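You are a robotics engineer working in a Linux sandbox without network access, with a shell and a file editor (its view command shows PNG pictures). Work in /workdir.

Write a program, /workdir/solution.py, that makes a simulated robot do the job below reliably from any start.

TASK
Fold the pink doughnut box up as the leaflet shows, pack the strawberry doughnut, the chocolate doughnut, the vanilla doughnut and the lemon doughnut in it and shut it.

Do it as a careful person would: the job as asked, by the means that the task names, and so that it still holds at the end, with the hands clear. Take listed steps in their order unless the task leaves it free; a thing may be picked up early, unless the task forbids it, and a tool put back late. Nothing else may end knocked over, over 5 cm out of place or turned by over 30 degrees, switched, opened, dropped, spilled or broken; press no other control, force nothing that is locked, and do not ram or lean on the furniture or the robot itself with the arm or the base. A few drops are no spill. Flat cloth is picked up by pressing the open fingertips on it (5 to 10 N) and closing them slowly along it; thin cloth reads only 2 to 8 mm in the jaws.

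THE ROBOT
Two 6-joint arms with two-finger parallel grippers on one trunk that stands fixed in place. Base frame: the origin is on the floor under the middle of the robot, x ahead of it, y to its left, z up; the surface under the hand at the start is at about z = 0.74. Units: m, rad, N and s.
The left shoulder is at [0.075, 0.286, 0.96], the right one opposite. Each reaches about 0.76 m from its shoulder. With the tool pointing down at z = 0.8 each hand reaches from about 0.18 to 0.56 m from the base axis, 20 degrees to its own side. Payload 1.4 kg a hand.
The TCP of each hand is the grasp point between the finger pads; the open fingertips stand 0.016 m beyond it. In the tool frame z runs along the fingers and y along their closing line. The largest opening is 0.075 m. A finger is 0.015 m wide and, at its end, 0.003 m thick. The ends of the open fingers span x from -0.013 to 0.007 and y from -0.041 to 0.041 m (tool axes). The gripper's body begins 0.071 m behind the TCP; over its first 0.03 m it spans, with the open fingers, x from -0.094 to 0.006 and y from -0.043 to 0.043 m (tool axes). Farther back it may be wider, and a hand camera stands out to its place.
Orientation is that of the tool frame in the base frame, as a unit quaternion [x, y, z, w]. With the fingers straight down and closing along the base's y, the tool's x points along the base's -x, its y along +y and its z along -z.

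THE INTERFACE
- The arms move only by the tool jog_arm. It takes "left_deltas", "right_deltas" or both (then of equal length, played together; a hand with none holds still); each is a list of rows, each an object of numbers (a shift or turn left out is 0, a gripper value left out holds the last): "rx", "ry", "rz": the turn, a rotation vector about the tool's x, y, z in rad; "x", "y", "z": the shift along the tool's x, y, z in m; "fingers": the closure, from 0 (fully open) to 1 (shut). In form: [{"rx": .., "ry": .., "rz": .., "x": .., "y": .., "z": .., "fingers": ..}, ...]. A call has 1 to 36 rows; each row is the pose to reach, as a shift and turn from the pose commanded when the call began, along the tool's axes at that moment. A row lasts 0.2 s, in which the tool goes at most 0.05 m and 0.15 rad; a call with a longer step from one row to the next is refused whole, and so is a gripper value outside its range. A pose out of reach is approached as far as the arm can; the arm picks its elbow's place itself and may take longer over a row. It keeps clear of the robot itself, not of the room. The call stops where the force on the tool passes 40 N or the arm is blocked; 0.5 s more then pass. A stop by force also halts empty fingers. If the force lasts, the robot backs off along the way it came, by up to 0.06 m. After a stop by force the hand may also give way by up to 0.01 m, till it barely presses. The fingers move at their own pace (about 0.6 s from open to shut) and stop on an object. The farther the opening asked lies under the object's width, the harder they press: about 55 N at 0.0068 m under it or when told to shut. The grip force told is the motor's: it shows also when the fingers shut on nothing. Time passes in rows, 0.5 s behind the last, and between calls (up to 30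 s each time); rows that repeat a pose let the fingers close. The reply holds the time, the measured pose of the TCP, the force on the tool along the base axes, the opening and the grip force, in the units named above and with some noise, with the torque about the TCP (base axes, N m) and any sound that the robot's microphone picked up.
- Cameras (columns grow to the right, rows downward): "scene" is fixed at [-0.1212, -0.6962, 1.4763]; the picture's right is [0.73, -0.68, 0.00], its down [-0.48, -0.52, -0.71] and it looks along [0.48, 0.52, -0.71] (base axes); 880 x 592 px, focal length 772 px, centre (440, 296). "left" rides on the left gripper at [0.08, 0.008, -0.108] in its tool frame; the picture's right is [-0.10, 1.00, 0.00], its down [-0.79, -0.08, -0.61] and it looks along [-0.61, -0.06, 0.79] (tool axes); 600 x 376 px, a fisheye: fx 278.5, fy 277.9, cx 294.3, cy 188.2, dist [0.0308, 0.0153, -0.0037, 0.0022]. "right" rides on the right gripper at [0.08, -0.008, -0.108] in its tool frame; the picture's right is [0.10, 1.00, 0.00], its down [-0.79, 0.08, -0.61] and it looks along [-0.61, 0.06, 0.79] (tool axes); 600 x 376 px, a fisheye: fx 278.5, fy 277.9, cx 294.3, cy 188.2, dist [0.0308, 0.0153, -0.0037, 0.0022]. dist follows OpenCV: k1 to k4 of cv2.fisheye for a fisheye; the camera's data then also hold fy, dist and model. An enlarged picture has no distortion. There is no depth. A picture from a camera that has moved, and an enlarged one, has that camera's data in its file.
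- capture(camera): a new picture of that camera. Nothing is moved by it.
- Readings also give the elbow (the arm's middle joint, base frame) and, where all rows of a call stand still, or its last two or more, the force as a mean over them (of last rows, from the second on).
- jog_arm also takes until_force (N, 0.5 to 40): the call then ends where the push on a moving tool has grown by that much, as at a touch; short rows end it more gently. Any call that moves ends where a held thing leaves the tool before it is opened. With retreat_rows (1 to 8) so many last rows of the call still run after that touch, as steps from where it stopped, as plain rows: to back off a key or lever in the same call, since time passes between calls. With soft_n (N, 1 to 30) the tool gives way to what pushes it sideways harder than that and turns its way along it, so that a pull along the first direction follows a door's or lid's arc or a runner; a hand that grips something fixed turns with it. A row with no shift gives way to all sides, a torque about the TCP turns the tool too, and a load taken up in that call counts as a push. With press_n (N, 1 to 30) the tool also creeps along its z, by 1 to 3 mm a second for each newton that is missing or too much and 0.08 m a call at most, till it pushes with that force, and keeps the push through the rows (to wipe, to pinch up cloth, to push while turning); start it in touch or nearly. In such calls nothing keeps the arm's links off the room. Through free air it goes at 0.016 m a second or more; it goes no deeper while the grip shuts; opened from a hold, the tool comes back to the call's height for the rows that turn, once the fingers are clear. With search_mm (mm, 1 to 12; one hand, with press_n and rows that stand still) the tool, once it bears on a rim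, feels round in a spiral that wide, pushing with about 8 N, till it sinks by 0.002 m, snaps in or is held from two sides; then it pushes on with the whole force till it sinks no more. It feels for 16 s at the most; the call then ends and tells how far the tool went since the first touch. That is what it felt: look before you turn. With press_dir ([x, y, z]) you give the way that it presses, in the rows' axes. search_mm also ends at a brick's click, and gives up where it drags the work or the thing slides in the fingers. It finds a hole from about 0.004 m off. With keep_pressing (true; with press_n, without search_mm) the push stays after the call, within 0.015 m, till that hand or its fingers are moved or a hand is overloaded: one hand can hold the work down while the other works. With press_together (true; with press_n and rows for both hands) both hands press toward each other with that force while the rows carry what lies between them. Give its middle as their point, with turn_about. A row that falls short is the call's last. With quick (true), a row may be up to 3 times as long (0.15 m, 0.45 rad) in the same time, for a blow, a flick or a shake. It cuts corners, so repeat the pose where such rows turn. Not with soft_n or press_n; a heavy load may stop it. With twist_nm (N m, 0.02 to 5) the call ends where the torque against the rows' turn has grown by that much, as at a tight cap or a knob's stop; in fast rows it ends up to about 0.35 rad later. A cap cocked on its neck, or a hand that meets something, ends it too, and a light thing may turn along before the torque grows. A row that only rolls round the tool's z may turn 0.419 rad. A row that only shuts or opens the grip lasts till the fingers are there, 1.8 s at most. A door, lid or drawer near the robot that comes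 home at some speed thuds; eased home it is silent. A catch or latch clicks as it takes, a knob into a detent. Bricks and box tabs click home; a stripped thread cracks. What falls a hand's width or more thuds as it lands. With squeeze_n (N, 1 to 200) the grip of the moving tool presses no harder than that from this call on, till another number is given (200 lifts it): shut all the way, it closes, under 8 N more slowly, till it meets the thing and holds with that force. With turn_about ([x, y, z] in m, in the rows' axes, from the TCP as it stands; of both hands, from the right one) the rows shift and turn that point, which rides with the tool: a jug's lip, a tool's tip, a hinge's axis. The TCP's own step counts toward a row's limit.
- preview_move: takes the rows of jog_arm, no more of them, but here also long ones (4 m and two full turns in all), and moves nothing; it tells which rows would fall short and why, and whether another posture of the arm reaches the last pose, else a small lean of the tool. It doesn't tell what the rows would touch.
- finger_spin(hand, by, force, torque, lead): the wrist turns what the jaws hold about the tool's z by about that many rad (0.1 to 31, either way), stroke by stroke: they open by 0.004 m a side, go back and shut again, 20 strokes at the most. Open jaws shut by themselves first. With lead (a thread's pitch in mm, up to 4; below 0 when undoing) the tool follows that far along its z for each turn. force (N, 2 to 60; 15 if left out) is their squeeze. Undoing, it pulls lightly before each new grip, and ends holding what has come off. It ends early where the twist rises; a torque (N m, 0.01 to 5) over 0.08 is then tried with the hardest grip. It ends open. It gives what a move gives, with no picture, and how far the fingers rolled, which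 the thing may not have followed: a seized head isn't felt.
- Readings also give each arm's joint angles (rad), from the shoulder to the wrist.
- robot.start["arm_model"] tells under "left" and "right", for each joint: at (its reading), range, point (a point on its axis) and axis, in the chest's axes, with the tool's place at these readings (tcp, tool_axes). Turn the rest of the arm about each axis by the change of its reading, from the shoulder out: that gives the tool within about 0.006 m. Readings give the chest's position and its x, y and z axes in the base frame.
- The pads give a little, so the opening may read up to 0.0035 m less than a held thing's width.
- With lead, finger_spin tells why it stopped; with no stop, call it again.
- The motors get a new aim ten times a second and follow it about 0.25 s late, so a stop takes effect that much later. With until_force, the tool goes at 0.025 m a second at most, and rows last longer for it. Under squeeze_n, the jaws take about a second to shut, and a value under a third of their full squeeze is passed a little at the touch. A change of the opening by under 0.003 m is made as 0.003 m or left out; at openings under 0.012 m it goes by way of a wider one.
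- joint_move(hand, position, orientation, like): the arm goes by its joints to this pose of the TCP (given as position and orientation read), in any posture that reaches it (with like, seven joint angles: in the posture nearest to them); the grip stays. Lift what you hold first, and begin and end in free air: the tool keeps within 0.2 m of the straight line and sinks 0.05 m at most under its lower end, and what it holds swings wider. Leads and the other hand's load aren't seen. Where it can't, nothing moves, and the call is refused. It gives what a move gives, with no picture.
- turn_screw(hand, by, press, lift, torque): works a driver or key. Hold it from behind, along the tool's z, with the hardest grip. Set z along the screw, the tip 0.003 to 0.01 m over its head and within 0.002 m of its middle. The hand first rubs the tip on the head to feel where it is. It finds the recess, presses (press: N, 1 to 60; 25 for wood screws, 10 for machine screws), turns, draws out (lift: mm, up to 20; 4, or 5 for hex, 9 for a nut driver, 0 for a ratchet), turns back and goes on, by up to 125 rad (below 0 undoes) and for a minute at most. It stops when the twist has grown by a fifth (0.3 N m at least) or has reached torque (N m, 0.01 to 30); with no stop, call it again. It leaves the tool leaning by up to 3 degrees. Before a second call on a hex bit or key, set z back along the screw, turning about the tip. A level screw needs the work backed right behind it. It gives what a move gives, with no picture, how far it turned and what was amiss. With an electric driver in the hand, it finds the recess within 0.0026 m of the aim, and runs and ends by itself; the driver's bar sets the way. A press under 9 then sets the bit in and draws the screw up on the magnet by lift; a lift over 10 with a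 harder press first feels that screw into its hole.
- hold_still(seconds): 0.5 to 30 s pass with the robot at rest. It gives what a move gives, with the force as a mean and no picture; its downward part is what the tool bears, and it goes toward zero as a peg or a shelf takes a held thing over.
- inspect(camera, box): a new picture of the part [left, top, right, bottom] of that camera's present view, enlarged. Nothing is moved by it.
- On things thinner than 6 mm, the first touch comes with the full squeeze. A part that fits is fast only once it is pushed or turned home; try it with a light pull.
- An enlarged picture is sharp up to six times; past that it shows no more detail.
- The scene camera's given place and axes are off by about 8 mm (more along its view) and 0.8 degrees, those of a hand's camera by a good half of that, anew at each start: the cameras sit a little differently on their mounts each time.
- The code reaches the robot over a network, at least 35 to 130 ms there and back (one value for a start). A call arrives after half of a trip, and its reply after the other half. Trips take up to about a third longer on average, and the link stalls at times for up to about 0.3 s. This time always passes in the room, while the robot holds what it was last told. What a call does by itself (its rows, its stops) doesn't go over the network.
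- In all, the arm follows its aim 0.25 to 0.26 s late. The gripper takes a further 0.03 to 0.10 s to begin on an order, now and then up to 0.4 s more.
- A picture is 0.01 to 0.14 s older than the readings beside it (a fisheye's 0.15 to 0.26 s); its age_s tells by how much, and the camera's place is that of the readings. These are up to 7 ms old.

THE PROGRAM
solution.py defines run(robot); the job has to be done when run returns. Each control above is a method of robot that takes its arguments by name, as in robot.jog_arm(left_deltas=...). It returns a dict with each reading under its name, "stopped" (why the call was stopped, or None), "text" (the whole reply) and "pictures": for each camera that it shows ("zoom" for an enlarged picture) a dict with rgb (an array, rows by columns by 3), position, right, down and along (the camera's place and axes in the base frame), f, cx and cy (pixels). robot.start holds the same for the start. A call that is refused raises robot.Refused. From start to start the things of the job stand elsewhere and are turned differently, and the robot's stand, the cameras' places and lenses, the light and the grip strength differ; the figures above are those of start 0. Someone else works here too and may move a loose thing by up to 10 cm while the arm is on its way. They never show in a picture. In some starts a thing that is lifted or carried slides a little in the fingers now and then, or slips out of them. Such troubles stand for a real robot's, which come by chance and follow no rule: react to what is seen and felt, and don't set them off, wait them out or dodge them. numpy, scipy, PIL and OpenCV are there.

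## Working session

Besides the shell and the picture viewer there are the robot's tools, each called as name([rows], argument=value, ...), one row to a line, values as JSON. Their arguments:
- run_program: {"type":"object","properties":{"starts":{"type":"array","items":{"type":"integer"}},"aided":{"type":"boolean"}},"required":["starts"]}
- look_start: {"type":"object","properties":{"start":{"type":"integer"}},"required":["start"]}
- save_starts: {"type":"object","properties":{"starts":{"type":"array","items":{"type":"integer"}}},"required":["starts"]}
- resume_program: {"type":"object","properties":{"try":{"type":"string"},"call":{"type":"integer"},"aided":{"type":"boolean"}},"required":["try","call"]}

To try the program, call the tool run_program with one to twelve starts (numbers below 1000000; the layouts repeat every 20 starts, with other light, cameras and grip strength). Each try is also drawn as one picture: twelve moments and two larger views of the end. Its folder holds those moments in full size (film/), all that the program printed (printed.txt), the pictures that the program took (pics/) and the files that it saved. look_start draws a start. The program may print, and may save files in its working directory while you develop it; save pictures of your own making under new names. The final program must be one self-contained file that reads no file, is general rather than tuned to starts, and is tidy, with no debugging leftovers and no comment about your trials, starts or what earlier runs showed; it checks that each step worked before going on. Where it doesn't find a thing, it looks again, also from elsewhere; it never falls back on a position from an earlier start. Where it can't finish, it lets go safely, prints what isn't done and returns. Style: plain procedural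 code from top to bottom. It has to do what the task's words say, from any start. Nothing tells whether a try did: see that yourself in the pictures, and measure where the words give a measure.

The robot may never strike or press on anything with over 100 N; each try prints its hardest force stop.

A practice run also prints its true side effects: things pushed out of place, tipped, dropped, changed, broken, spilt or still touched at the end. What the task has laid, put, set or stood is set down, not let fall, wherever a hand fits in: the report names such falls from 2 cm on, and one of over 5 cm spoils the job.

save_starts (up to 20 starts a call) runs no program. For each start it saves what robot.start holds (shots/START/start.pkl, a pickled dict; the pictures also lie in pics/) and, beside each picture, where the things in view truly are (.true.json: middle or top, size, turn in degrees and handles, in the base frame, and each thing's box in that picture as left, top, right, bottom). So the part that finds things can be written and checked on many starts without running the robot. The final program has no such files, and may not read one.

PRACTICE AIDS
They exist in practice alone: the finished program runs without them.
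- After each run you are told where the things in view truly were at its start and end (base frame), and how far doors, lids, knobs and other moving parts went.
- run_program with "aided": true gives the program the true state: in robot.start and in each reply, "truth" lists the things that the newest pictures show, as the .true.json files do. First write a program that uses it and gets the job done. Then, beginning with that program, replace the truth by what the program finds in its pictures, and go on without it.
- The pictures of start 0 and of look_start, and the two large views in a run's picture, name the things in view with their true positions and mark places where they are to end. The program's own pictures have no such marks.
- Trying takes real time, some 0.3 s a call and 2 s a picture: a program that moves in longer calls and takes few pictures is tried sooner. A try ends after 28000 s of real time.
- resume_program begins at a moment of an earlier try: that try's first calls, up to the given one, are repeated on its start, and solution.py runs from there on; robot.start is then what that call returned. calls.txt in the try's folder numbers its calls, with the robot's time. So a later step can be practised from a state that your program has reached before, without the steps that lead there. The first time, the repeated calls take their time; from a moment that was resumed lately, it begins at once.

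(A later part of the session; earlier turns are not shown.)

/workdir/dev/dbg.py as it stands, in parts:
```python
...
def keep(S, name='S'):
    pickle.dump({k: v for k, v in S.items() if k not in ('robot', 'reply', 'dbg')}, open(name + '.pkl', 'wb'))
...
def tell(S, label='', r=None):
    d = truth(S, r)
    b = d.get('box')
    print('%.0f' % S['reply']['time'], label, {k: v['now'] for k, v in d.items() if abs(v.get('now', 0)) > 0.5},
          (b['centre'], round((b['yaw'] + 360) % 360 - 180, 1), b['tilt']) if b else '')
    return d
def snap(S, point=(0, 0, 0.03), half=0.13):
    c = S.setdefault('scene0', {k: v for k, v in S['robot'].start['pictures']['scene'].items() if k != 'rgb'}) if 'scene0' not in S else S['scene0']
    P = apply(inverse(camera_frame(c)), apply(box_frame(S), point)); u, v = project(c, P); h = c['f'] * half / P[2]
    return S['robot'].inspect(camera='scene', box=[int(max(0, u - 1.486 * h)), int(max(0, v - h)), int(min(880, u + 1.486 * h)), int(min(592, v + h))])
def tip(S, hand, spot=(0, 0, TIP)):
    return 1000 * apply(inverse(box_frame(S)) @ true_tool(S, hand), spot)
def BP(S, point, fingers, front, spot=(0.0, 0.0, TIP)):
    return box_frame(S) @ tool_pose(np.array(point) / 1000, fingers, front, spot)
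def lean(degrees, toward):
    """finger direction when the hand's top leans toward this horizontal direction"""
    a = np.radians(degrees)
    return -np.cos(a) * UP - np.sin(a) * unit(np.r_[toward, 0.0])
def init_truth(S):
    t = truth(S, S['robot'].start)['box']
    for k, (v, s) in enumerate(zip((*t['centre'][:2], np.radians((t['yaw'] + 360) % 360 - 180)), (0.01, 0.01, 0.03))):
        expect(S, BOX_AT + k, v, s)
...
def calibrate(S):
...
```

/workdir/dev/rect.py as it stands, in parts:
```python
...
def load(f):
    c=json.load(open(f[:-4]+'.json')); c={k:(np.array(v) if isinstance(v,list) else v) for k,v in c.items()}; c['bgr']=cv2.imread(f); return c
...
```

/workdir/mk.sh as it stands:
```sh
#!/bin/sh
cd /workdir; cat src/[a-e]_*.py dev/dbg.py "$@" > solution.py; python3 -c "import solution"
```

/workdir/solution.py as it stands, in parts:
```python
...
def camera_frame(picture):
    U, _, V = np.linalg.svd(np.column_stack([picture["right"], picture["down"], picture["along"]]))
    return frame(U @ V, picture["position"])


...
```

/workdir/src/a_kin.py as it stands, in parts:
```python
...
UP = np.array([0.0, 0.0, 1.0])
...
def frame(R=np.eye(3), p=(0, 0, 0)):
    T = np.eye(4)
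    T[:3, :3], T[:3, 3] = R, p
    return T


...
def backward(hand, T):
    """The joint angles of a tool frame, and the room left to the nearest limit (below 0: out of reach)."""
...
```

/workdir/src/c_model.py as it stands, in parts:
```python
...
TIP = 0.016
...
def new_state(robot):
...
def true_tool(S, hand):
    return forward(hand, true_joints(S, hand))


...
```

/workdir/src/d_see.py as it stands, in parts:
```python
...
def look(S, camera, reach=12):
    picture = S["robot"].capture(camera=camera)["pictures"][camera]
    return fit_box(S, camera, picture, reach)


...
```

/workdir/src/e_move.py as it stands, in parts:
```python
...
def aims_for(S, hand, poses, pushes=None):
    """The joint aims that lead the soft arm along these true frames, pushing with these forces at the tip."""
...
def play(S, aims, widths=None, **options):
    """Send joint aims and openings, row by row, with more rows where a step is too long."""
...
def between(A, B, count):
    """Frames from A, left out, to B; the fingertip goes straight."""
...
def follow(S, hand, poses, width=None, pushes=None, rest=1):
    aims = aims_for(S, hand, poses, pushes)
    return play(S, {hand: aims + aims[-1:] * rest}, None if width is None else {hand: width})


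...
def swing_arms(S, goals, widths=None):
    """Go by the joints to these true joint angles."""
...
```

```bash
cd /workdir && cat src/d_see.py src/e_move.py dev/dbg.py dev/exp2.py
```

```text
# ---------------------------------------------------------------- seeing the box

def project(picture, points):
    """Pixels of points that are given in the camera's frame."""
    x, y, z = points[..., 0], points[..., 1], points[..., 2]
    if picture.get("model") == "fisheye":
        r = np.hypot(x, y) + 1e-12
        t = np.arctan2(r, z)
        scale = t * np.polyval(np.r_[picture["dist"][::-1], 1.0], np.minimum(t, 1.5) ** 2) / r
    else:
        scale = 1 / np.maximum(z, 1e-3)
    return np.stack([picture["cx"] - 0.5 + picture["f"] * scale * x,
                     picture["cy"] - 0.5 + picture.get("fy", picture["f"]) * scale * y], axis=-1)


def sample(image, pixels):
    """The image's values at these pixels, and zero outside."""
    pixels = np.clip(pixels, -100, 3000).astype(np.float32)
    flat = pixels.reshape(len(pixels), -1, 2)
    return cv2.remap(image, flat[..., 0], flat[..., 1], cv2.INTER_LINEAR).reshape(pixels.shape[:-1])


def inside_outline(outline, points, margin=0.0):
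    hull = cv2.convexHull(np.float32(outline))[:, 0].astype(float)
    edges = np.roll(hull, -1, axis=0) - hull
    normals = np.c_[edges[:, 1], -edges[:, 0]] / np.linalg.norm(edges, axis=1)[:, None]
    return np.all(points[..., :2] @ normals.T - np.sum(hull * normals, axis=1) < margin, axis=-1)


def make_rim():
    """Points along the card's cut edges: panel, flat place, outward normal."""
    rim = []
    for index, (name, panel) in enumerate(PANELS.items()):
        for outline in [panel["outline"]] + (SLOTS if name == "floor" else []):
            for a, b in zip(outline, np.roll(outline, -1, axis=0)):
                length = np.linalg.norm(b - a)
                normal = np.array([b[1] - a[1], a[0] - b[0]]) / length
                count = int(length / 0.004)
                for k in range(count):
                    p = a + (b - a) * (k + 0.5) / count
                    joined = [other for key, other in PANELS.items()
                              if (other["parent"] == name or key == panel["parent"])
                              and inside_outline(other["outline"], p + 0.001 * normal)]
                    if not joined:
                        rim.append(np.r_[index, p, 0, normal, 0])
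    rim = np.array(rim)
    return rim[:, 0].astype(int), rim[:, 1:4], rim[:, 4:7]


RIM_PANEL, RIM_POINT, RIM_NORMAL = make_rim()
CARRIES = np.eye(len(PANELS), dtype=bool)
for _child, _panel in enumerate(PANELS.values()):
    if _panel["parent"]:
        CARRIES[:, _child] |= CARRIES[:, list(PANELS).index(_panel["parent"])]


def first_hit(frames, eye, points):
    """Along the rays from the eye through the points: the share of the way to the first panel met, and its index."""
    share, hit = np.full(len(points), np.inf), np.full(len(points), -1)
    for index, (name, panel) in enumerate(PANELS.items()):
        back = inverse(frames[name])
        e, p = apply(back, eye), apply(back, points)
        for face in (0.0, CARD):
            t = (face - e[2]) / np.where(np.abs(p[:, 2] - e[2]) < 1e-9, 1e-9, p[:, 2] - e[2])
            spot = e + t[:, None] * (p - e)
            meets = (t > 0) & (t < share) & inside_outline(panel["outline"], spot)
            if name == "floor":
                meets &= ~(inside_outline(SLOTS[0], spot) | inside_outline(SLOTS[1], spot))
            share[meets], hit[meets] = t[meets], index
    return share, hit


def visible_rim(angles, eye):
    """The rim points at which, seen from the eye, the pink face ends against something that is not pink."""
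    frames = panel_frames(angles)
    F = np.array(list(frames.values()))[RIM_PANEL]
    R = F[:, :3, :3]
    normal, face = np.einsum("nij,nj->ni", R, RIM_NORMAL), R[:, :, 2]
    point = np.einsum("nij,nj->ni", R, RIM_POINT) + F[:, :3, 3]
    from_top = np.sum((eye - point) * face, axis=1) > CARD / 2
    flat = RIM_POINT + np.outer(from_top * CARD, UP)
    point += face * (from_top * CARD)[:, None]
    distance = np.linalg.norm(eye - point, axis=1)
    sight = (eye - point) / distance[:, None]
    tangent = np.cross(face, normal)
    across = np.cross(tangent, sight)
    across *= (np.sign(np.sum(across * normal, axis=1)) / np.linalg.norm(across, axis=1))[:, None]
    clear = first_hit(frames, eye, point - 0.002 * normal)[0] > 1 - 0.002 / distance
    clear &= first_hit(frames, eye, point + 0.001 * across)[0] > 1 - 0.004 / distance
    bare = (first_hit(frames, eye, point + 0.0035 * across)[1] < 0) | (np.sum(sight * normal, axis=1) > 0.5)
    keep = clear & bare & (np.abs(np.sum(sight * face, axis=1)) > 0.15)
    return RIM_PANEL[keep], flat[keep], RIM_NORMAL[keep]


def pinkness(picture):
    """How pink each pixel is, and where the dark robot hides the view."""
    rgb = picture["rgb"].astype(np.float32)
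    pink = cv2.GaussianBlur((rgb[..., 0] + rgb[..., 2]) / 2 - rgb[..., 1], (0, 0), 0.6)
    bright = cv2.GaussianBlur(rgb.max(axis=2), (0, 0), 1.0)
    card = np.median(bright[pink >= np.percentile(pink, 97)])
    dark = cv2.morphologyEx(np.uint8(bright < 0.42 * card), cv2.MORPH_OPEN, np.ones((7, 7)))
    seen = cv2.erode(1 - dark, np.ones((9, 9)), borderValue=0)
    return pink / np.percentile(pink, 97), seen.astype(np.float32)


def camera_model(S, camera, picture):
    """A function that gives the camera's true frame for an estimate."""
    if camera == "scene":
        return lambda x: camera_frame(picture) @ twist(x[SCENE_AT:SCENE_AT + 6])
    q = S["q"][camera]
    load, lead = weight_torques(camera, q), S["aim"][camera] - q

    def true_frame(x):
        errors = x[ARM_AT[camera]:ARM_AT[camera] + 30]
        return forward(camera, q + joint_errors(errors, load, lead)) @ S["mount"][camera] @ twist(errors[6:12])
    return true_frame


def fit_box(S, camera, picture, reach=12):
    """Update the estimate by the card's edges in a picture; gives the share of them that was found."""
    pink, seen = pinkness(picture)
    true_frame = camera_model(S, camera, picture)
    size = len(S["x"])
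    shake = np.r_[[0.0005] * 3, [0.002] * 3] * (0.1 if camera == "scene" else 1.0)
    prior = np.linalg.inv(np.block([[S["P"], np.zeros((size, 6))], [np.zeros((6, size)), np.diag(shake ** 2)]]))
    guess = np.r_[S["x"], np.zeros(6)]
    x = guess.copy()
    own = range(SCENE_AT, SCENE_AT + 6) if camera == "scene" else range(ARM_AT[camera], ARM_AT[camera] + 30)
    placing = np.r_[own, BOX_AT:BOX_AT + 3, size:size + 6]

    def view(x):
        return inverse(true_frame(x) @ twist(x[size:])) @ on_table(*x[BOX_AT:BOX_AT + 3])

    for radius in [r for r in (40, 28, 18, 12, 8, 5, 3, 3) if r <= reach]:
        V = view(x)
        angles = dict(zip(CREASES, x[CREASE_AT:size]))
        panel, flat, normal = visible_rim(angles, inverse(V)[:3, 3])
        frames = V @ np.array(list(panel_frames(angles).values()))
        R = frames[panel, :3, :3]
        points = np.einsum("nij,nj->ni", R, flat) + frames[panel, :3, 3]
        pixels = project(picture, points)
        slope = np.stack([project(picture, points + 1e-5 * e) - pixels for e in np.eye(3)], axis=-1) / 1e-5
        along = np.einsum("nij,njk,nk->ni", slope, R, np.cross(UP, normal))
        out = np.c_[along[:, 1], -along[:, 0]] / np.linalg.norm(along, axis=1)[:, None]
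        out *= np.sign(np.einsum("ni,nij,njk,nk->n", out, slope, R, normal))[:, None]
        steps = np.arange(-radius - 2, radius + 2.1, 0.5)
        line = pixels[:, None] + steps[None, :, None] * out[:, None]
        values, clear = sample(pink, line), sample(seen, line)
        fall = (values[:, :-4] - values[:, 4:]) * (clear[:, 2:-2] > 0.9)
        fall = (fall[:, :-2] + fall[:, 1:-1] + fall[:, 2:]) / 3
        steps = steps[3:-3]
        best = np.clip(np.argmax(fall * np.exp(-0.5 * (steps / radius) ** 2), axis=1), 1, len(steps) - 2)
        a, b, c = (fall[np.arange(len(best)), best + k] for k in (-1, 0, 1))
        miss = steps[best] + np.clip(0.25 * (a - c) / np.minimum(a - 2 * b + c, -1e-6), -0.5, 0.5)
        shown = (clear[:, clear.shape[1] // 2] > 0.9) & (np.hypot(points[:, 0], points[:, 1]) < 2.2 * points[:, 2])
        found = shown & (b > 0.2)
        pull = np.einsum("ni,nij->nj", out, slope)
        J = np.zeros((len(points), size + 6))
        shifts = np.array([untwist(view(x + 1e-6 * np.eye(size + 6)[k]) @ inverse(V)) / 1e-6 for k in placing])
        J[:, placing] = np.c_[pull, np.cross(points, pull)] @ shifts.T
        for k, name in enumerate(CREASES):
            F = frames[k + 1]
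            moves = np.cross(F[:3, :3] @ PANELS[name]["axis"], points - apply(F, PANELS[name]["point"]))
            J[:, CREASE_AT + k] = np.sum(pull * moves, axis=1) * CARRIES[k + 1, panel]
        step = np.zeros(size + 6)
        for scale in (radius, radius / 2, radius / 4, radius / 6, radius / 6):
            weight = found / (1 + ((miss - J @ step) / max(scale, 0.7)) ** 2) ** 2
            noise = max(0.7, scale) ** 2
            H = prior + J.T @ (J * weight[:, None]) / noise
            step = np.linalg.solve(H, J.T @ (weight * miss) / noise - prior @ (x - guess))
        x += step
    S["x"], S["P"] = x[:size], np.linalg.inv(H)[:size, :size]
    S["dbg"] = (pixels, weight, shown, panel)
    return np.sum(weight > 0.3) / max(np.sum(shown), 30)


def look(S, camera, reach=12):
    picture = S["robot"].capture(camera=camera)["pictures"][camera]
    return fit_box(S, camera, picture, reach)


def fit_fingertips(S, hand):
    """Update the camera's mount by where the open or shut fingertips show."""
    picture = S["robot"].inspect(camera=hand, box=[200, 90, 400, 230])["pictures"]["zoom"]
    bright = picture["rgb"].max(axis=2)
    dark = cv2.morphologyEx(np.uint8(bright < 0.55 * np.median(bright[:280])), cv2.MORPH_OPEN, np.ones((5, 5)))
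    labels = cv2.connectedComponents(dark)[1]
    half = S["width"][hand] / 2 + 0.002
    at = ARM_AT[hand] + 6
    for y in ((-half, half) if half > 0.005 else (0.0,)):
        def pixel(mount):
            return project(picture, apply(inverse(S["mount"][hand] @ twist(mount)), (0.005, y, TIP)))
        mount = S["x"][at:at + 6]
        guess = pixel(mount)
        rows, columns = np.nonzero(np.isin(labels, np.setdiff1d(labels[-1], [0])))
        near = (np.abs(columns - guess[0]) < 60) & (np.abs(rows - guess[1]) < 70)
        if near.sum() < 200:
            return False
        top = rows[near].min()
        miss = np.array([columns[near & (rows < top + 6)].mean(), top]) - guess
        J = np.zeros((2, len(S["x"])))
        J[:, at:at + 6] = np.column_stack([(pixel(mount + 1e-6 * e) - guess) / 1e-6 for e in np.eye(6)])
        spread = J @ S["P"] @ J.T + 1.5 ** 2 * np.eye(2)
        if miss @ np.linalg.solve(spread, miss) > 25:
            return False
        gain = S["P"] @ J.T @ np.linalg.inv(spread)
        S["x"], S["P"] = S["x"] + gain @ miss, S["P"] - gain @ spread @ gain.T
    return True


# ---------------------------------------------------------------- moving

def tool_pose(point, fingers, front, spot=(0.0, 0.0, TIP)):
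    """The tool frame with this spot of it at the point, its z along `fingers` and its x toward `front`."""
    z = unit(fingers)
    y = unit(np.cross(z, front))
    R = np.column_stack([np.cross(y, z), y, z])
    return frame(R, np.asarray(point) - R @ spot)


def friction(load):
    """How far the aim has to lead each joint to move it."""
    return np.array([4, 5, 5, 12, 13, 10]) / 1000 + np.array([0, 1.8, 2.6, 2, 0, 0]) * np.abs(load) / 1000


def motor_angles(S, hand, T, way):
    """The readings at which the tool truly has this frame, and the load on the joints there."""
    q = backward(hand, T)[0]
    load = weight_torques(hand, q)
    return q - joint_errors(arm_errors(S, hand), load, 0.01 * way), load


def aims_for(S, hand, poses, pushes=None):
    """The joint aims that lead the soft arm along these true frames, pushing with these forces at the tip."""
    bias, scale = S["drag"][hand]
    way, before, aims = S["way"][hand], true_joints(S, hand), []
    for k, T in enumerate(poses):
        q = backward(hand, T)[0]
        way = np.clip(way + (q - before) / 0.003, -1, 1)
        before = q
        q, load = motor_angles(S, hand, T, way)
        aim = q + bias + 0.9 * way * scale * friction(load)
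        if pushes is not None:
            torques = joint_torques(hand, q, (0, 0, TIP), pushes[k])
            aim += torques * (1 / STIFFNESS + arm_errors(S, hand)[12:18])
        aims.append(aim)
    S["way"][hand] = way
    return aims


def play(S, aims, widths=None, **options):
    """Send joint aims and openings, row by row, with more rows where a step is too long."""
    widths = widths or {}
    count = max(len(rows) for rows in aims.values())
    steps, last = [], {hand: S["aim"][hand] for hand in aims}
    for k in range(count):
        goal = {hand: rows[min(k, len(rows) - 1)] for hand, rows in aims.items()}
        moves = [untwist(inverse(forward(hand, last[hand])) @ forward(hand, goal[hand])) for hand in aims]
        parts = int(max(max(np.linalg.norm(v[:3]) / 0.042, np.linalg.norm(v[3:]) / 0.135) for v in moves)) + 1
        steps += [(k, {hand: last[hand] + (goal[hand] - last[hand]) * (i + 1) / parts for hand in aims})
                  for i in range(parts)]
        last = goal
    for first in range(0, len(steps), 36):
        chunk, deltas = steps[first:first + 36], {}
        for hand in aims:
            back = inverse(forward(hand, S["aim"][hand]))
            rows = deltas[hand + "_deltas"] = []
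            for k, goal in chunk:
                rows.append(dict(zip(("x", "y", "z", "rx", "ry", "rz"),
                                     untwist(back @ forward(hand, goal[hand])).tolist())))
                if hand in widths:
                    width = np.ravel(widths[hand])
                    rows[-1]["fingers"] = float(np.clip(1 - width[min(k, len(width) - 1)] / 0.075, 0, 1))
            S["aim"][hand] = chunk[-1][1][hand]
        reply = S["robot"].jog_arm(**deltas, **options)
        note_readings(S, reply)
        if reply["stopped"]:
            print("stopped:", reply["stopped"])
            return False
    return True


def between(A, B, count):
    """Frames from A, left out, to B; the fingertip goes straight."""
    spin = untwist(inverse(A) @ B)[3:]
    a, b = apply(A, (0, 0, TIP)), apply(B, (0, 0, TIP))
    poses = []
    for share in np.arange(1, count + 1) / count:
        R = A[:3, :3] @ cv2.Rodrigues(spin * share)[0]
        poses.append(frame(R, a + share * (b - a) - TIP * R[:, 2]))
    return poses


def follow(S, hand, poses, width=None, pushes=None, rest=1):
    aims = aims_for(S, hand, poses, pushes)
    return play(S, {hand: aims + aims[-1:] * rest}, None if width is None else {hand: width})


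def glide(S, hand, T, width=None, speed=0.08, rest=2):
    """Go straight to a true frame."""
    now = true_tool(S, hand)
    v = untwist(inverse(now) @ T)
    count = int(max(np.linalg.norm(v[:3]) / (0.2 * speed), np.linalg.norm(v[3:]) / 0.1)) + 1
    return follow(S, hand, between(now, T, count), width, rest=rest)


def swing_arms(S, goals, widths=None):
    """Go by the joints to these true joint angles."""
    aims = {}
    for hand, goal in goals.items():
        now = true_joints(S, hand)
        v = untwist(inverse(forward(hand, now)) @ forward(hand, goal))
        count = int(max(np.linalg.norm(v[:3]) / 0.035, np.linalg.norm(v[3:]) / 0.12, np.abs(goal - now).max() / 0.12)) + 1
        shares = np.r_[np.arange(1, count + 1) / (count + 0.3), 1, 1]
        aims[hand] = aims_for(S, hand, [forward(hand, now + share * (goal - now)) for share in shares])
    return play(S, aims, widths)


def learn_friction(S, hand):
    """Fit the friction to how far the joints lag behind their aims after a free move."""
    q, way = S["q"][hand], S["way"][hand]
    bias, scale = S["drag"][hand]
    size = friction(weight_torques(hand, q))
    miss = (S["aim"][hand] - q - bias - way * scale * size) * (np.abs(way) > 0.99)
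    S["drag"][hand] = np.array([bias + 0.15 * miss, np.clip(scale + 0.15 * miss * way / size, 0.4, 2.0)])


def settle(S, hand, T, within=0.0012, tries=3):
    """Correct the aim, in free air, till the fingertip is where this frame has it."""
    for _ in range(tries):
        if np.linalg.norm(apply(true_tool(S, hand), (0, 0, TIP)) - apply(T, (0, 0, TIP))) < within:
            return True
        q, lead = S["q"][hand], S["aim"][hand] - S["q"][hand]
        miss = backward(hand, T)[0] - true_joints(S, hand)
        bias, scale = S["drag"][hand]
        way = np.sign(miss)
        needed = bias + 0.9 * way * scale * friction(weight_torques(hand, q))
        aim = q + miss + way * np.maximum(way * lead, way * needed)
        moves = np.abs(miss) > 0.0015
        S["way"][hand] = np.where(moves, way, S["way"][hand])
        play(S, {hand: [np.where(moves, aim, S["aim"][hand])] * 2})
    return False


# ---- dev helpers
import pickle
np.set_printoptions(precision=1, suppress=True, linewidth=200)
def keep(S, name='S'):
    pickle.dump({k: v for k, v in S.items() if k not in ('robot', 'reply', 'dbg')}, open(name + '.pkl', 'wb'))
def truth(S, r=None):
    r = r or S['robot'].capture(camera='scene')
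    d = {}
    for t in r.get('truth', []):
        n = t['name'].replace('pink doughnut box', '').strip() or 'box'
        n = n.replace('right', 'near').replace('left', 'far').replace(' wall', '').replace('wall ', '').replace('lid ', '')
        d[n] = t
    return d
def tell(S, label='', r=None):
    d = truth(S, r)
    b = d.get('box')
    print('%.0f' % S['reply']['time'], label, {k: v['now'] for k, v in d.items() if abs(v.get('now', 0)) > 0.5},
          (b['centre'], round((b['yaw'] + 360) % 360 - 180, 1), b['tilt']) if b else '')
    return d
def snap(S, point=(0, 0, 0.03), half=0.13):
    c = S.setdefault('scene0', {k: v for k, v in S['robot'].start['pictures']['scene'].items() if k != 'rgb'}) if 'scene0' not in S else S['scene0']
    P = apply(inverse(camera_frame(c)), apply(box_frame(S), point)); u, v = project(c, P); h = c['f'] * half / P[2]
    return S['robot'].inspect(camera='scene', box=[int(max(0, u - 1.486 * h)), int(max(0, v - h)), int(min(880, u + 1.486 * h)), int(min(592, v + h))])
def tip(S, hand, spot=(0, 0, TIP)):
    return 1000 * apply(inverse(box_frame(S)) @ true_tool(S, hand), spot)
def BP(S, point, fingers, front, spot=(0.0, 0.0, TIP)):
    return box_frame(S) @ tool_pose(np.array(point) / 1000, fingers, front, spot)
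def lean(degrees, toward):
    """finger direction when the hand's top leans toward this horizontal direction"""
    a = np.radians(degrees)
    return -np.cos(a) * UP - np.sin(a) * unit(np.r_[toward, 0.0])
def init_truth(S):
    t = truth(S, S['robot'].start)['box']
    for k, (v, s) in enumerate(zip((*t['centre'][:2], np.radians((t['yaw'] + 360) % 360 - 180)), (0.01, 0.01, 0.03))):
        expect(S, BOX_AT + k, v, s)
PARK = {'left': np.array([-0.3, 0.1, 1.5, 1.4, 0, 0]), 'right': np.array([-0.3, 0.1, 1.5, 1.4, 0, 0])}
def calibrate(S):
    for h in HANDS:
        print(h, fit_box(S, h, S['robot'].start['pictures'][h], 40))
    print('scene', fit_box(S, 'scene', S['robot'].start['pictures']['scene'], 28))
    for h, s in (('left', 1), ('right', -1)):
        o = 'left' if h == 'right' else 'right'
        swing_arms(S, {o: PARK[o]})
        for k, (p, f, x) in enumerate((((0, 60 * s, 130), lean(20, (0, s)), (-1, 0, 0)), ((-30, 60 * s, 90), lean(30, (-1, s)), (0, s, 0)), ((20, 40 * s, 80), lean(30, (.3, s)), (.7, s, 0)), ((-60, 40 * s, 70), lean(25, (-1, s * .5)), (-1, -.2 * s, 0)))):
            q, room = backward(h, BP(S, p, f, x))
            if room < 0.05:
                print('no reach', h, k); continue
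            swing_arms(S, {h: q}, {h: 0.075 if k < 3 else 0.0}); learn_friction(S, h)
            before = tip(S, h)
            print(h, k, 'miss', before - p, '%.2f' % look(S, h, 28), tip(S, h) - before, fit_fingertips(S, h) if k in (1, 3) else '')
        print(arm_errors(S, h)[:12] * 1000, S['drag'][h] * [[1000], [1]])
    print(S['x'][BOX_AT:BOX_AT + 3] * 1000)
def press(S, h, T, force, width=None):
    up = frame(p=(0, 0, 0.02)) @ T
    swing_arms(S, {h: backward(h, frame(p=(0, 0, 0.05)) @ T)[0]}, None if width is None else {h: width})
    poses = between(true_tool(S, h), up, 2) + between(up, T, 4) + [T] * 2
    follow(S, h, poses, pushes=[np.zeros(3)] * 6 + [-force / 2 * UP, -force * UP])
def run(robot):
    S = new_state(robot); init_truth(S); calibrate(S)
    swing_arms(S, {'right': PARK['right']}, {'right': 0.03})
    T = BP(S, (40, 30, 3), lean(35, (-.3, 1)), (0, 1, 0)); print('room', backward('left', T)[1])
    press(S, 'left', T, 12, 0.04); print('holder', tip(S, 'left'))
    keep(S)
    h = 'right'; B = box_frame(S); X = B[:3, 0]
    w = 0.03
    def P(theta, beta, r=47.4, out=0):
        t = np.radians(theta)
        f = lean(beta, (-1, 0)); y = np.cross(f, (0, -1, 0)); s = -np.sign(y[2] if beta else 1)
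        return BP(S, (-91.5 - r * np.cos(t) - out, 0, 1 + r * np.sin(t)), f, (0, -1, 0), (0, s * w / 2, TIP))
    print('room', backward(h, P(0, 35))[1], backward(h, P(120, 35))[1])
    press(S, h, P(0, 35, out=10), 1.5, w); spot = (0, w / 2, TIP) if tip(S, h, (0, w / 2, TIP))[2] < tip(S, h, (0, -w / 2, TIP))[2] else (0, -w / 2, TIP)
    print('down', tip(S, h, spot), S['reply'][h + '_wrist_force']); snap(S, (-0.12, 0, 0.02), 0.08)
    follow(S, h, between(P(0, 35, out=10), P(0, 35), 4) + [P(0, 35)] * 2, pushes=[-1.5 * UP] * 4 + [2 * X - UP, 4 * X - UP])
    print('edge', tip(S, h, spot), S['reply'][h + '_wrist_force']); tell(S, 'edge', S['reply']); snap(S, (-0.12, 0, 0.02), 0.08)
    last = 0
    for th in (8, 16, 30, 45, 60, 75, 90):
        ths = np.linspace(last, th, 4)[1:]; last = th
        F = 4 if th <= 16 else 2 if th <= 30 else 0
        follow(S, h, [P(t, 35) for t in ths], pushes=[F * (X * np.cos(np.radians(t)) - UP * np.sin(np.radians(t))) for t in ths])
        print(th, tip(S, h, spot), S['reply'][h + '_wrist_force']); tell(S, '', S['reply'])
        if th in (16, 45, 90): snap(S, (-0.12, 0, 0.02), 0.08)
    glide(S, h, P(50, 35, r=90)); tell(S, 'free'); robot.hold_still(seconds=3); tell(S, 'free')
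```

View /workdir/start0/pics/000_scene.png

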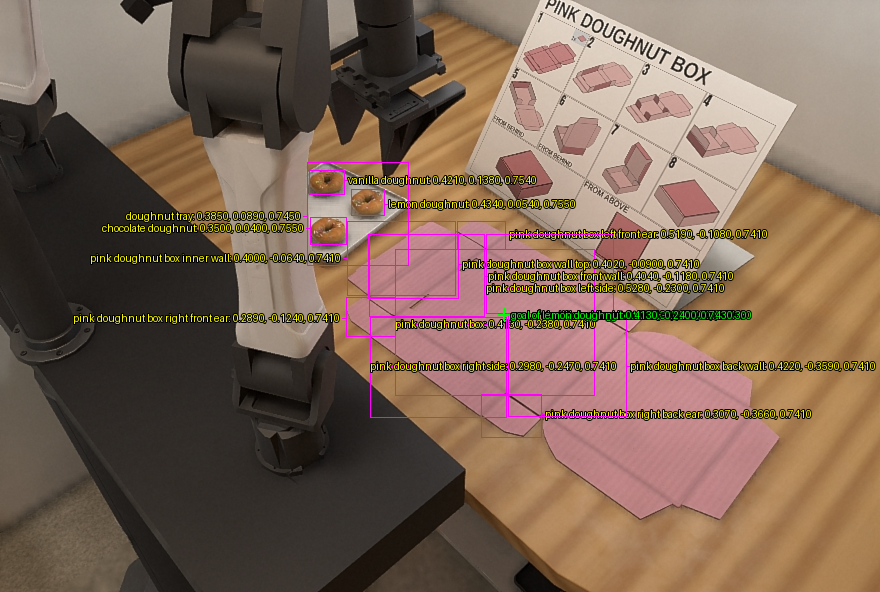

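```bash
cd /workdir && ls runs/006_start0 runs/006_start0/pics runs/006_start0/film; cat runs/006_start0/printed.txt; cat runs/006_start0/calls.txt | cut -c1-200 | tail -32; cat dev/mont.py; ls pics | head -50
```

```text
runs/006_start0:
S.pkl
calls.txt
film
film.png
pics
printed.txt
solution.py

runs/006_start0/film:
00_0s.png
01_7s.png
02_12s.png
03_19s.png
04_28s.png
05_35s.png
06_42s.png
07_48s.png
08_54s.png
09_58s.png
10_62s.png
11_62s.png

runs/006_start0/pics:
000_left.json
000_left.png
000_right.json
000_right.png
000_scene.json
000_scene.png
004_left.json
004_left.png
005_zoom.json
005_zoom.png
007_left.json
007_left.png
008_zoom.json
008_zoom.png
013_right.json
013_right.png
015_right.json
015_right.png
016_zoom.json
016_zoom.png
019_right.json
019_right.png
020_zoom.json
020_zoom.png
028_zoom.json
028_zoom.png
030_zoom.json
030_zoom.png
034_zoom.json
034_zoom.png
037_zoom.json
037_zoom.png
042_zoom.json
042_zoom.png
044_scene.json
044_scene.png
046_scene.json
046_scene.png
left 0.9355828220858896
right 0.9042316258351893
scene 0.9485458612975392
no reach left 0
left 1 miss [ 0.3  2.4 -3.1] 0.98 [ 8.7  2.  -1.9] True
no reach left 2
left 3 miss [-2.4 -1.4  1.6] 0.87 [0.9 1.3 0.7] True
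[ 19.   17.  -12.2   2.8  -3.3 -27.9  -1.9  -0.9  -3.4  -3.2   2.7   1.9] [[-0.4 -1.1  0.9 -1.1  0.2  0.3]
 [ 1.1  1.   1.   1.   1.   1.1]]
right 0 miss [-1.   0.5 -0.5] 0.99 [ 2.9 -0.1 -4.8] 
right 1 miss [-2.7  0.3 -3.1] 0.90 [-5.5  3.6  0.8] True
no reach right 2
right 3 miss [-0.6 -0.2 -0. ] 0.89 [ 1.  -0.2  0.7] True
[ 20.2 -22.    7.9 -79.9 -17.1 -58.5  -6.2   0.6  -0.7  -2.1  -6.8   3.4] [[-0.4 -0.7 -1.2 -0.3  0.9  0.7]
 [ 1.1  1.   1.   1.   0.9  1.2]]
[ 428.2 -231.7   85.8]
room 0.027813093750153395
holder [34.3 30.9  2.3]
room 0.07268797993838971 0.3459006125618136
down [-153.6   -1.3    2.3] [-7.2, -2.5, 22.5]
stopped: stopped in row 6 (right hand): the force on the tool passed its limit at 49 N (the readings are from after the stop); the commanded pose is now the measured one
edge [-153.5   -1.4    2.2] [-6.0, 0.6, 13.7]
47 edge {} ([0.418, -0.245, 0.741], 4.0, 0)
8 [-150.5    1.2   11. ] [-0.7, -0.9, -3.7]
48  {} ([0.418, -0.245, 0.741], 4.0, 0)
16 [-152.2   -0.3   16.2] [-0.3, 0.5, -3.3]
49  {} ([0.418, -0.245, 0.741], 4.0, 0)
30 [-155.7   -3.6   22.2] [-1.0, 0.2, -3.3]
51  {} ([0.418, -0.245, 0.741], 4.0, 0)
45 [-152.1   -5.8   30.1] [-0.8, 0.3, -2.5]
52  {} ([0.418, -0.245, 0.741], 4.0, 0)
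60 [-142.1   -6.2   37.6] [-1.0, 1.1, -2.7]
54  {} ([0.418, -0.245, 0.741], 4.0, 0)
75 [-131.6   -4.9   40.7] [-2.2, -0.3, 0.4]
55  {} ([0.418, -0.245, 0.741], 4.0, 0)
90 [-118.   -5.   43.] [-3.3, 0.6, 1.1]
57  {} ([0.418, -0.245, 0.741], 4.0, 0)
58 free {} ([0.418, -0.245, 0.741], 4.0, 0)
58 free {} ([0.418, -0.245, 0.741], 4.0, 0)
7 12.1 s inspect
8 16.2 s jog_arm
9 18.6 s jog_arm
10 18.7 s capture
11 22.9 s jog_arm
12 22.9 s capture
13 23.2 s inspect
14 27.6 s jog_arm
15 27.7 s capture
16 28.0 s inspect
17 31.0 s jog_arm
18 35.0 s jog_arm
19 37.8 s jog_arm
20 42.4 s jog_arm
21 44.8 s jog_arm
22 44.9 s inspect
23 46.6 s jog_arm
24 46.6 s inspect
25 48.1 s jog_arm
26 49.4 s jog_arm
27 49.7 s inspect
28 51.1 s jog_arm
29 52.5 s jog_arm
30 52.6 s inspect
31 54.0 s jog_arm
32 55.4 s jog_arm
33 56.8 s jog_arm
34 56.9 s inspect
35 58.3 s jog_arm
36 58.4 s capture
37 62.0 s hold_still
38 62.0 s capture
#!/usr/bin/env python3
"""mont.py out.png cols width files... : labelled montage (gamma via env G)"""
import sys, os, cv2, numpy as np
def mont(out, cols, w, ims, names=None, g=0.75):
    tiles=[]
    for i,im in enumerate(ims):
        h=int(im.shape[0]*w/im.shape[1]); im=cv2.resize(im,(w,h),interpolation=cv2.INTER_AREA if w<im.shape[1] else cv2.INTER_CUBIC)
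        im=(255*(im/255.)**g).astype(np.uint8)
        if names: cv2.putText(im,names[i],(4,14),0,0.45,(0,255,255),1,cv2.LINE_AA)
        tiles.append(im)
    rows=[]
    for r in range(0,len(tiles),cols):
        t=tiles[r:r+cols]; H=max(x.shape[0] for x in t)
        t=[np.pad(x,((0,H-x.shape[0]),(0,0),(0,0))) for x in t]+[np.zeros((H,w,3),np.uint8)]*(cols-len(t))
        rows.append(np.hstack(t))
    cv2.imwrite(out,np.vstack(rows))
if __name__=='__main__':
    fs=sys.argv[4:]
    mont(sys.argv[1],int(sys.argv[2]),int(sys.argv[3]),[cv2.imread(f) for f in fs],[os.path.basename(f)[:-4] for f in fs],float(os.environ.get('G',0.75)))
a.png
all.png
b.png
c.png
rect_a.png
rect_b.png
```

```bash
cd /workdir && cat > dev/plate.py <<'E'
import sys,pickle,numpy as np,cv2
sys.path.insert(0,'.')
from solution import *
np.set_printoptions(precision=3)
s=pickle.load(open('shots/0/start.pkl','rb')); p=s['pictures']['scene']; C=camera_frame(p)
def un(u,v,z):
    d=C[:3,:3]@[(u-p['cx'])/p['f'],(v-p['cy'])/p['f'],1]; return C[:3,3]+d*(z-C[2,3])/d[2]
for z in (0.87,0.893,0.91):
    print(z,[un(*q,z) for q in ((465,465),(66,113),(35,368),(293,450),(305,592))])
print(un(465,510,0.86),un(465,510,0.85))
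print([un(*q,0.74) for q in ((470,510),(560,575),(680,310),(752,257),(465,170))])
print(s.keys())
for n in range(20):
    t=__import__('json').load(open(f'shots/{n}/pics/000_scene.true.json'))
    t=t if isinstance(t,list) else t.get('things',t)
    st=pickle.load(open(f'shots/{n}/start.pkl','rb'))
    print(n,st['chest position'],[ (x['name'][-9:],x['centre'][:2],x['yaw']) for x in t if x['name'] in('pink doughnut box','doughnut tray') or 'leaf' in x['name']])
E
python3 dev/plate.py
```

```text
0.87 [array([ 0.159, -0.426,  0.87 ]), array([0.145, 0.395, 0.87 ]), array([-0.083, -0.048,  0.87 ]), array([ 0.053, -0.307,  0.87 ]), array([-0.018, -0.424,  0.87 ])]
0.893 [array([ 0.148, -0.437,  0.893]), array([0.135, 0.353, 0.893]), array([-0.084, -0.073,  0.893]), array([ 0.046, -0.322,  0.893]), array([-0.022, -0.435,  0.893])]
0.91 [array([ 0.14 , -0.444,  0.91 ]), array([0.127, 0.323, 0.91 ]), array([-0.085, -0.091,  0.91 ]), array([ 0.041, -0.332,  0.91 ]), array([-0.025, -0.442,  0.91 ])]
[ 0.131 -0.455  0.86 ] [ 0.135 -0.451  0.85 ]
[array([ 0.184, -0.412,  0.74 ]), array([ 0.2  , -0.523,  0.74 ]), array([ 0.594, -0.39 ,  0.74 ]), array([ 0.756, -0.398,  0.74 ]), array([0.602, 0.028, 0.74 ])]
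dict_keys(['stopped', 'text', 'time', 'left_position', 'left_orientation', 'left_wrist_force', 'left_torque', 'left_grip_width', 'left_gripper_force', 'left_joint angles', 'left_elbow', 'right_position', 'right_orientation', 'right_wrist_force', 'right_torque', 'right_grip_width', 'right_gripper_force', 'right_joint angles', 'right_elbow', 'chest position', 'chest axes', 'pictures', 'arm_model'])
0 [-0.0001, 0.0, 0.9602] [('ghnut box', [0.413, -0.238], -176.0), ('hnut tray', [0.385, 0.089], -81.0)]
1 [-0.0, -0.0001, 0.9601] [('ghnut box', [0.357, -0.261], -177.0), ('hnut tray', [0.412, 0.093], -89.0)]
2 [-0.0001, -0.0001, 0.9601] [('ghnut box', [0.439, -0.141], 176.0), ('hnut tray', [0.438, 0.201], -94.0)]
3 [-0.0, 0.0001, 0.9601] [('ghnut box', [0.372, -0.25], 176.0), ('hnut tray', [0.405, 0.097], -87.0)]
4 [0.0002, -0.0001, 0.9601] [('ghnut box', [0.387, -0.168], 167.0), ('hnut tray', [0.454, 0.162], -96.0)]
5 [-0.0001, -0.0001, 0.96] [('ghnut box', [0.382, -0.197], 158.0), ('hnut tray', [0.367, 0.143], -73.0)]
6 [0.0001, -0.0002, 0.9598] [('ghnut box', [0.446, -0.261], 179.0), ('hnut tray', [0.464, 0.108], -108.0)]
7 [0.0, 0.0002, 0.96] [('ghnut box', [0.421, -0.231], 174.0), ('hnut tray', [0.404, 0.09], -83.0)]
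8 [-0.0002, 0.0001, 0.96] [('ghnut box', [0.226, -0.209], 170.0), ('hnut tray', [0.311, 0.103], -94.0), ('x leaflet', [0.58, -0.177], -89.0)]
9 [0.0002, -0.0002, 0.96] [('ghnut box', [0.283, -0.228], 178.0), ('hnut tray', [0.319, 0.098], -90.0), ('x leaflet', [0.592, -0.199], -91.0)]
10 [-0.0001, -0.0001, 0.96] [('ghnut box', [0.305, -0.088], 159.0), ('hnut tray', [0.368, 0.273], -115.0)]
11 [-0.0001, 0.0, 0.96] [('ghnut box', [0.304, -0.108], -166.0), ('hnut tray', [0.3, 0.195], -90.0)]
12 [-0.0001, -0.0001, 0.9601] [('ghnut box', [0.474, -0.212], 177.0), ('hnut tray', [0.452, 0.163], -97.0)]
13 [0.0001, -0.0001, 0.9602] [('ghnut box', [0.266, -0.125], -169.0), ('hnut tray', [0.3, 0.245], -90.0), ('x leaflet', [0.588, -0.013], -96.0)]
14 [-0.0001, 0.0002, 0.9599] [('ghnut box', [0.433, -0.083], -158.0), ('hnut tray', [0.465, 0.242], -81.0)]
15 [-0.0001, -0.0003, 0.9601] [('ghnut box', [0.303, -0.067], 160.0), ('hnut tray', [0.287, 0.248], -95.0)]
16 [-0.0, 0.0002, 0.96] [('ghnut box', [0.403, -0.172], -171.0), ('hnut tray', [0.34, 0.192], -77.0)]
17 [-0.0, 0.0001, 0.9602] [('ghnut box', [0.467, -0.107], 162.0), ('hnut tray', [0.462, 0.21], -94.0)]
18 [0.0, -0.0001, 0.9601] [('ghnut box', [0.374, -0.207], 177.0), ('hnut tray', [0.336, 0.148], -89.0)]
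19 [0.0003, 0.0, 0.96] [('ghnut box', [0.415, -0.319], -178.0), ('hnut tray', [0.418, 0.041], -76.0)]
```

```bash
cd /workdir && G=0.55 python3 dev/mont.py pics/a.png 2 800 runs/006_start0/pics/028_zoom.png runs/006_start0/film/07_48s.png shots/8/pics/000_scene.png shots/13/pics/000_scene.png
```

```text
(no output)
```

View /workdir/pics/a.png

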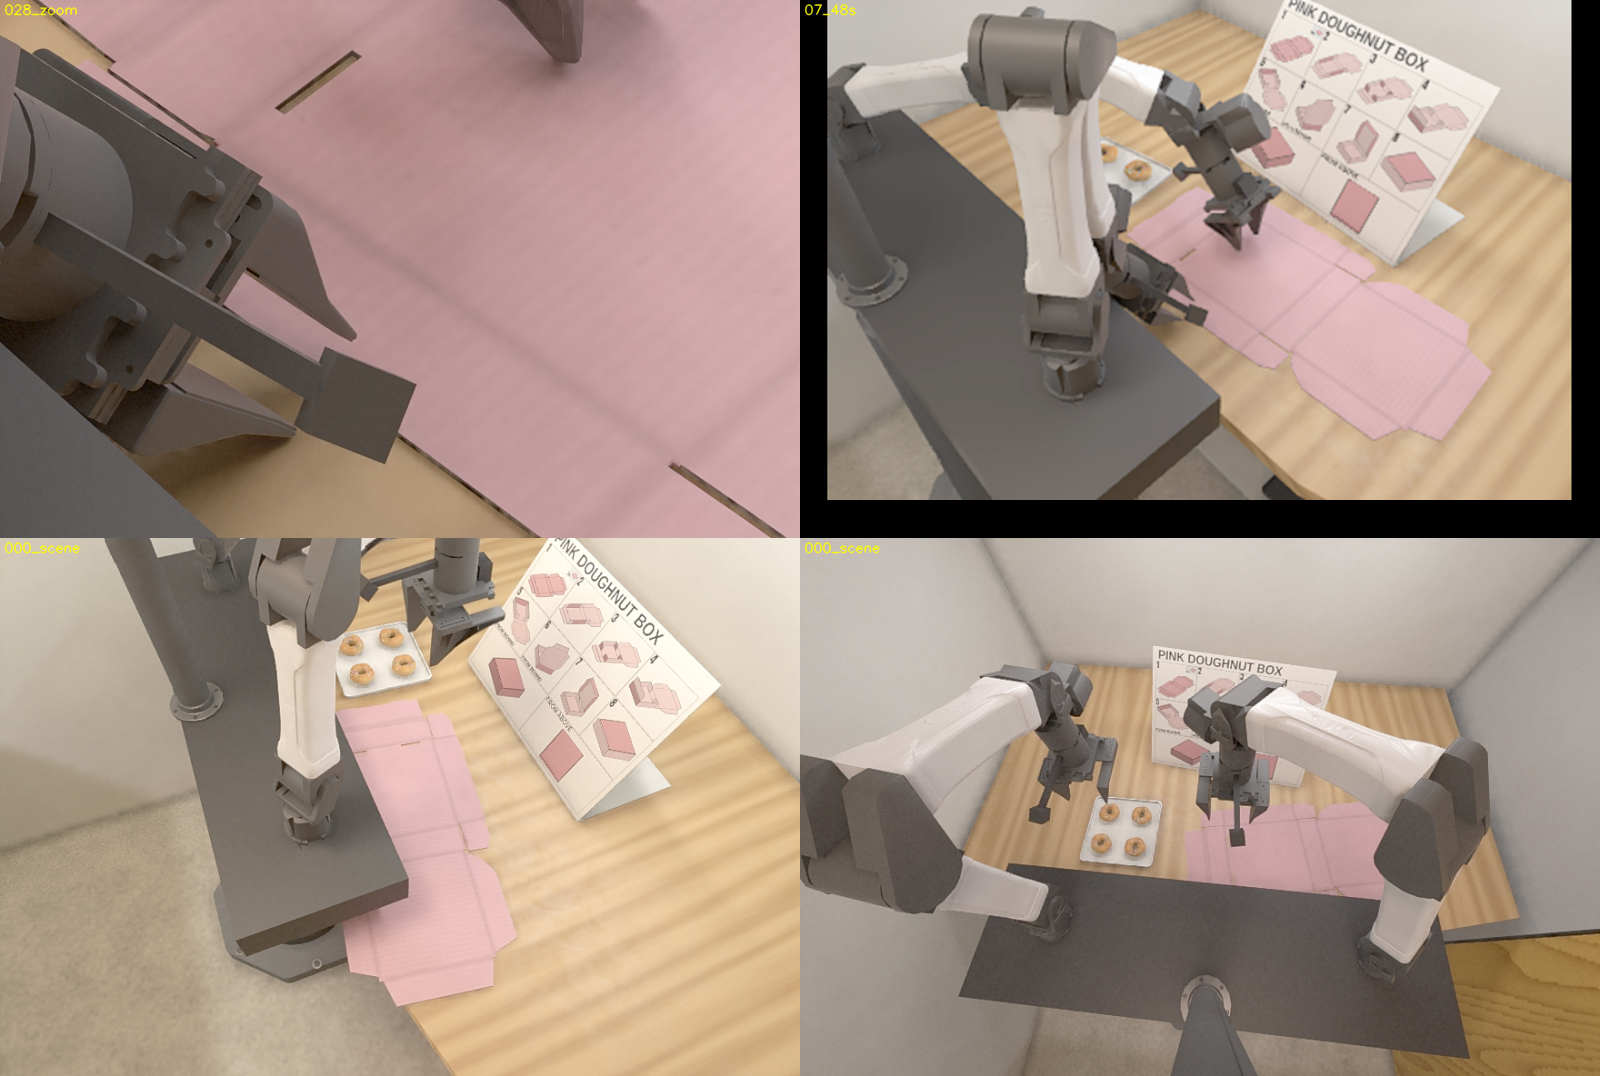

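```bash
cd /workdir
python3 - <<'E'
import re
s=open('src/e_move.py').read()
s=s.replace('''            print("stopped:", reply["stopped"])
            return False''','''            print("stopped:", reply["stopped"])
            if "commanded pose is now" in reply["stopped"]:
                for hand in aims:
                    S["aim"][hand], S["way"][hand] = S["q"][hand].copy(), np.zeros(6)
            return False''')
s=s.replace('''def follow(S, hand, poses, width=None, pushes=None, rest=1):
    aims = aims_for(S, hand, poses, pushes)
    return play(S, {hand: aims + aims[-1:] * rest}, None if width is None else {hand: width})''','''def follow(S, hand, poses, width=None, pushes=None, rest=1, **options):
    aims = aims_for(S, hand, poses, pushes)
    return play(S, {hand: aims + aims[-1:] * rest}, None if width is None else {hand: width}, **options)''')
open('src/e_move.py','w').write(s)
s=open('dev/dbg.py').read()
s+='''def load(robot, path):
    S = pickle.load(open('/workdir/runs/' + path, 'rb')); S['robot'] = robot; S['reply'] = robot.start
    return S
def cal2(S):
    S['scene0'] = {k: v for k, v in S['robot'].start['pictures']['scene'].items() if k != 'rgb'}
    calibrate(S)
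'''
open('dev/dbg.py','w').write(s)
E
cat > dev/exp3.py <<'E'
def pinch(S, h, s, phi, w, a=14, Y=0, dz=0):
    """inner tip on the floor a mm inside the crease of side s; hand turned by phi so the outer tip rises"""
    f = lean(phi, (-s, 0)); y = np.cross(f, (0, -1, 0)); inner = -s * np.sign(y[0])
    spot = (0, inner * (w / 2), TIP)
    return BP(S, (s * (91.5 - a), Y, 3 + dz), f, (0, -1, 0), spot), spot
def run(robot):
    S = new_state(robot); init_truth(S); cal2(S)
    h = 'right'; s = 1
    print([round(backward(h, pinch(S, h, k, p, 0.06)[0])[1], 2) for k in (-1, 1) for p in (-20, 0, 15, 30, 45)])
    T, spot = pinch(S, h, s, -2.5, 0.07); other = (0, -spot[1], TIP)
    swing_arms(S, {h: backward(h, frame(p=(0, 0, 0.04)) @ T)[0]}, {h: 0.07}); look(S, h)
    tell(S); keep(S)
    T, spot = pinch(S, h, s, -2.5, 0.07)
    follow(S, h, between(true_tool(S, h), T, 6) + [T] * 2, pushes=[np.zeros(3)] * 6 + [-6 * UP, -12 * UP])
    print('down', tip(S, h, spot), tip(S, h, other), S['reply'][h + '_wrist_force']); snap(S, (s * 0.11, 0, 0.02), 0.07)
    T, spot = pinch(S, h, s, -2.5, 0.0615)
    follow(S, h, [T] * 6, 0.0, pushes=[-12 * UP] * 6, squeeze_n=4)
    def report(label):
        w = S['width'][h]; k = np.sign(spot[1])
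        print(label, 'w %.1f' % (w * 1000), S['reply'][h + '_gripper_force'], tip(S, h, (0, k * w / 2, TIP)), tip(S, h, (0, -k * w / 2, TIP)), S['reply'][h + '_wrist_force']); tell(S, '', S['reply'])
    report('shut'); snap(S, (s * 0.11, 0, 0.02), 0.07)
    last = -2.5
    for phi in (3, 8, 15, 25, 35):
        follow(S, h, [pinch(S, h, s, p, S['width'][h])[0] for p in np.linspace(last, phi, 4)[1:]], pushes=[-12 * UP] * 3); last = phi
        report(phi)
        if phi in (8, 35): snap(S, (s * 0.11, 0, 0.02), 0.07)
    follow(S, h, [pinch(S, h, s, last, 0.07)[0]] * 3, 0.07, pushes=[-12 * UP] * 3); report('open')
    tell(S, 'wait', robot.hold_still(seconds=5))
E
./mk.sh dev/exp3.py
```

```text
(no output)
```

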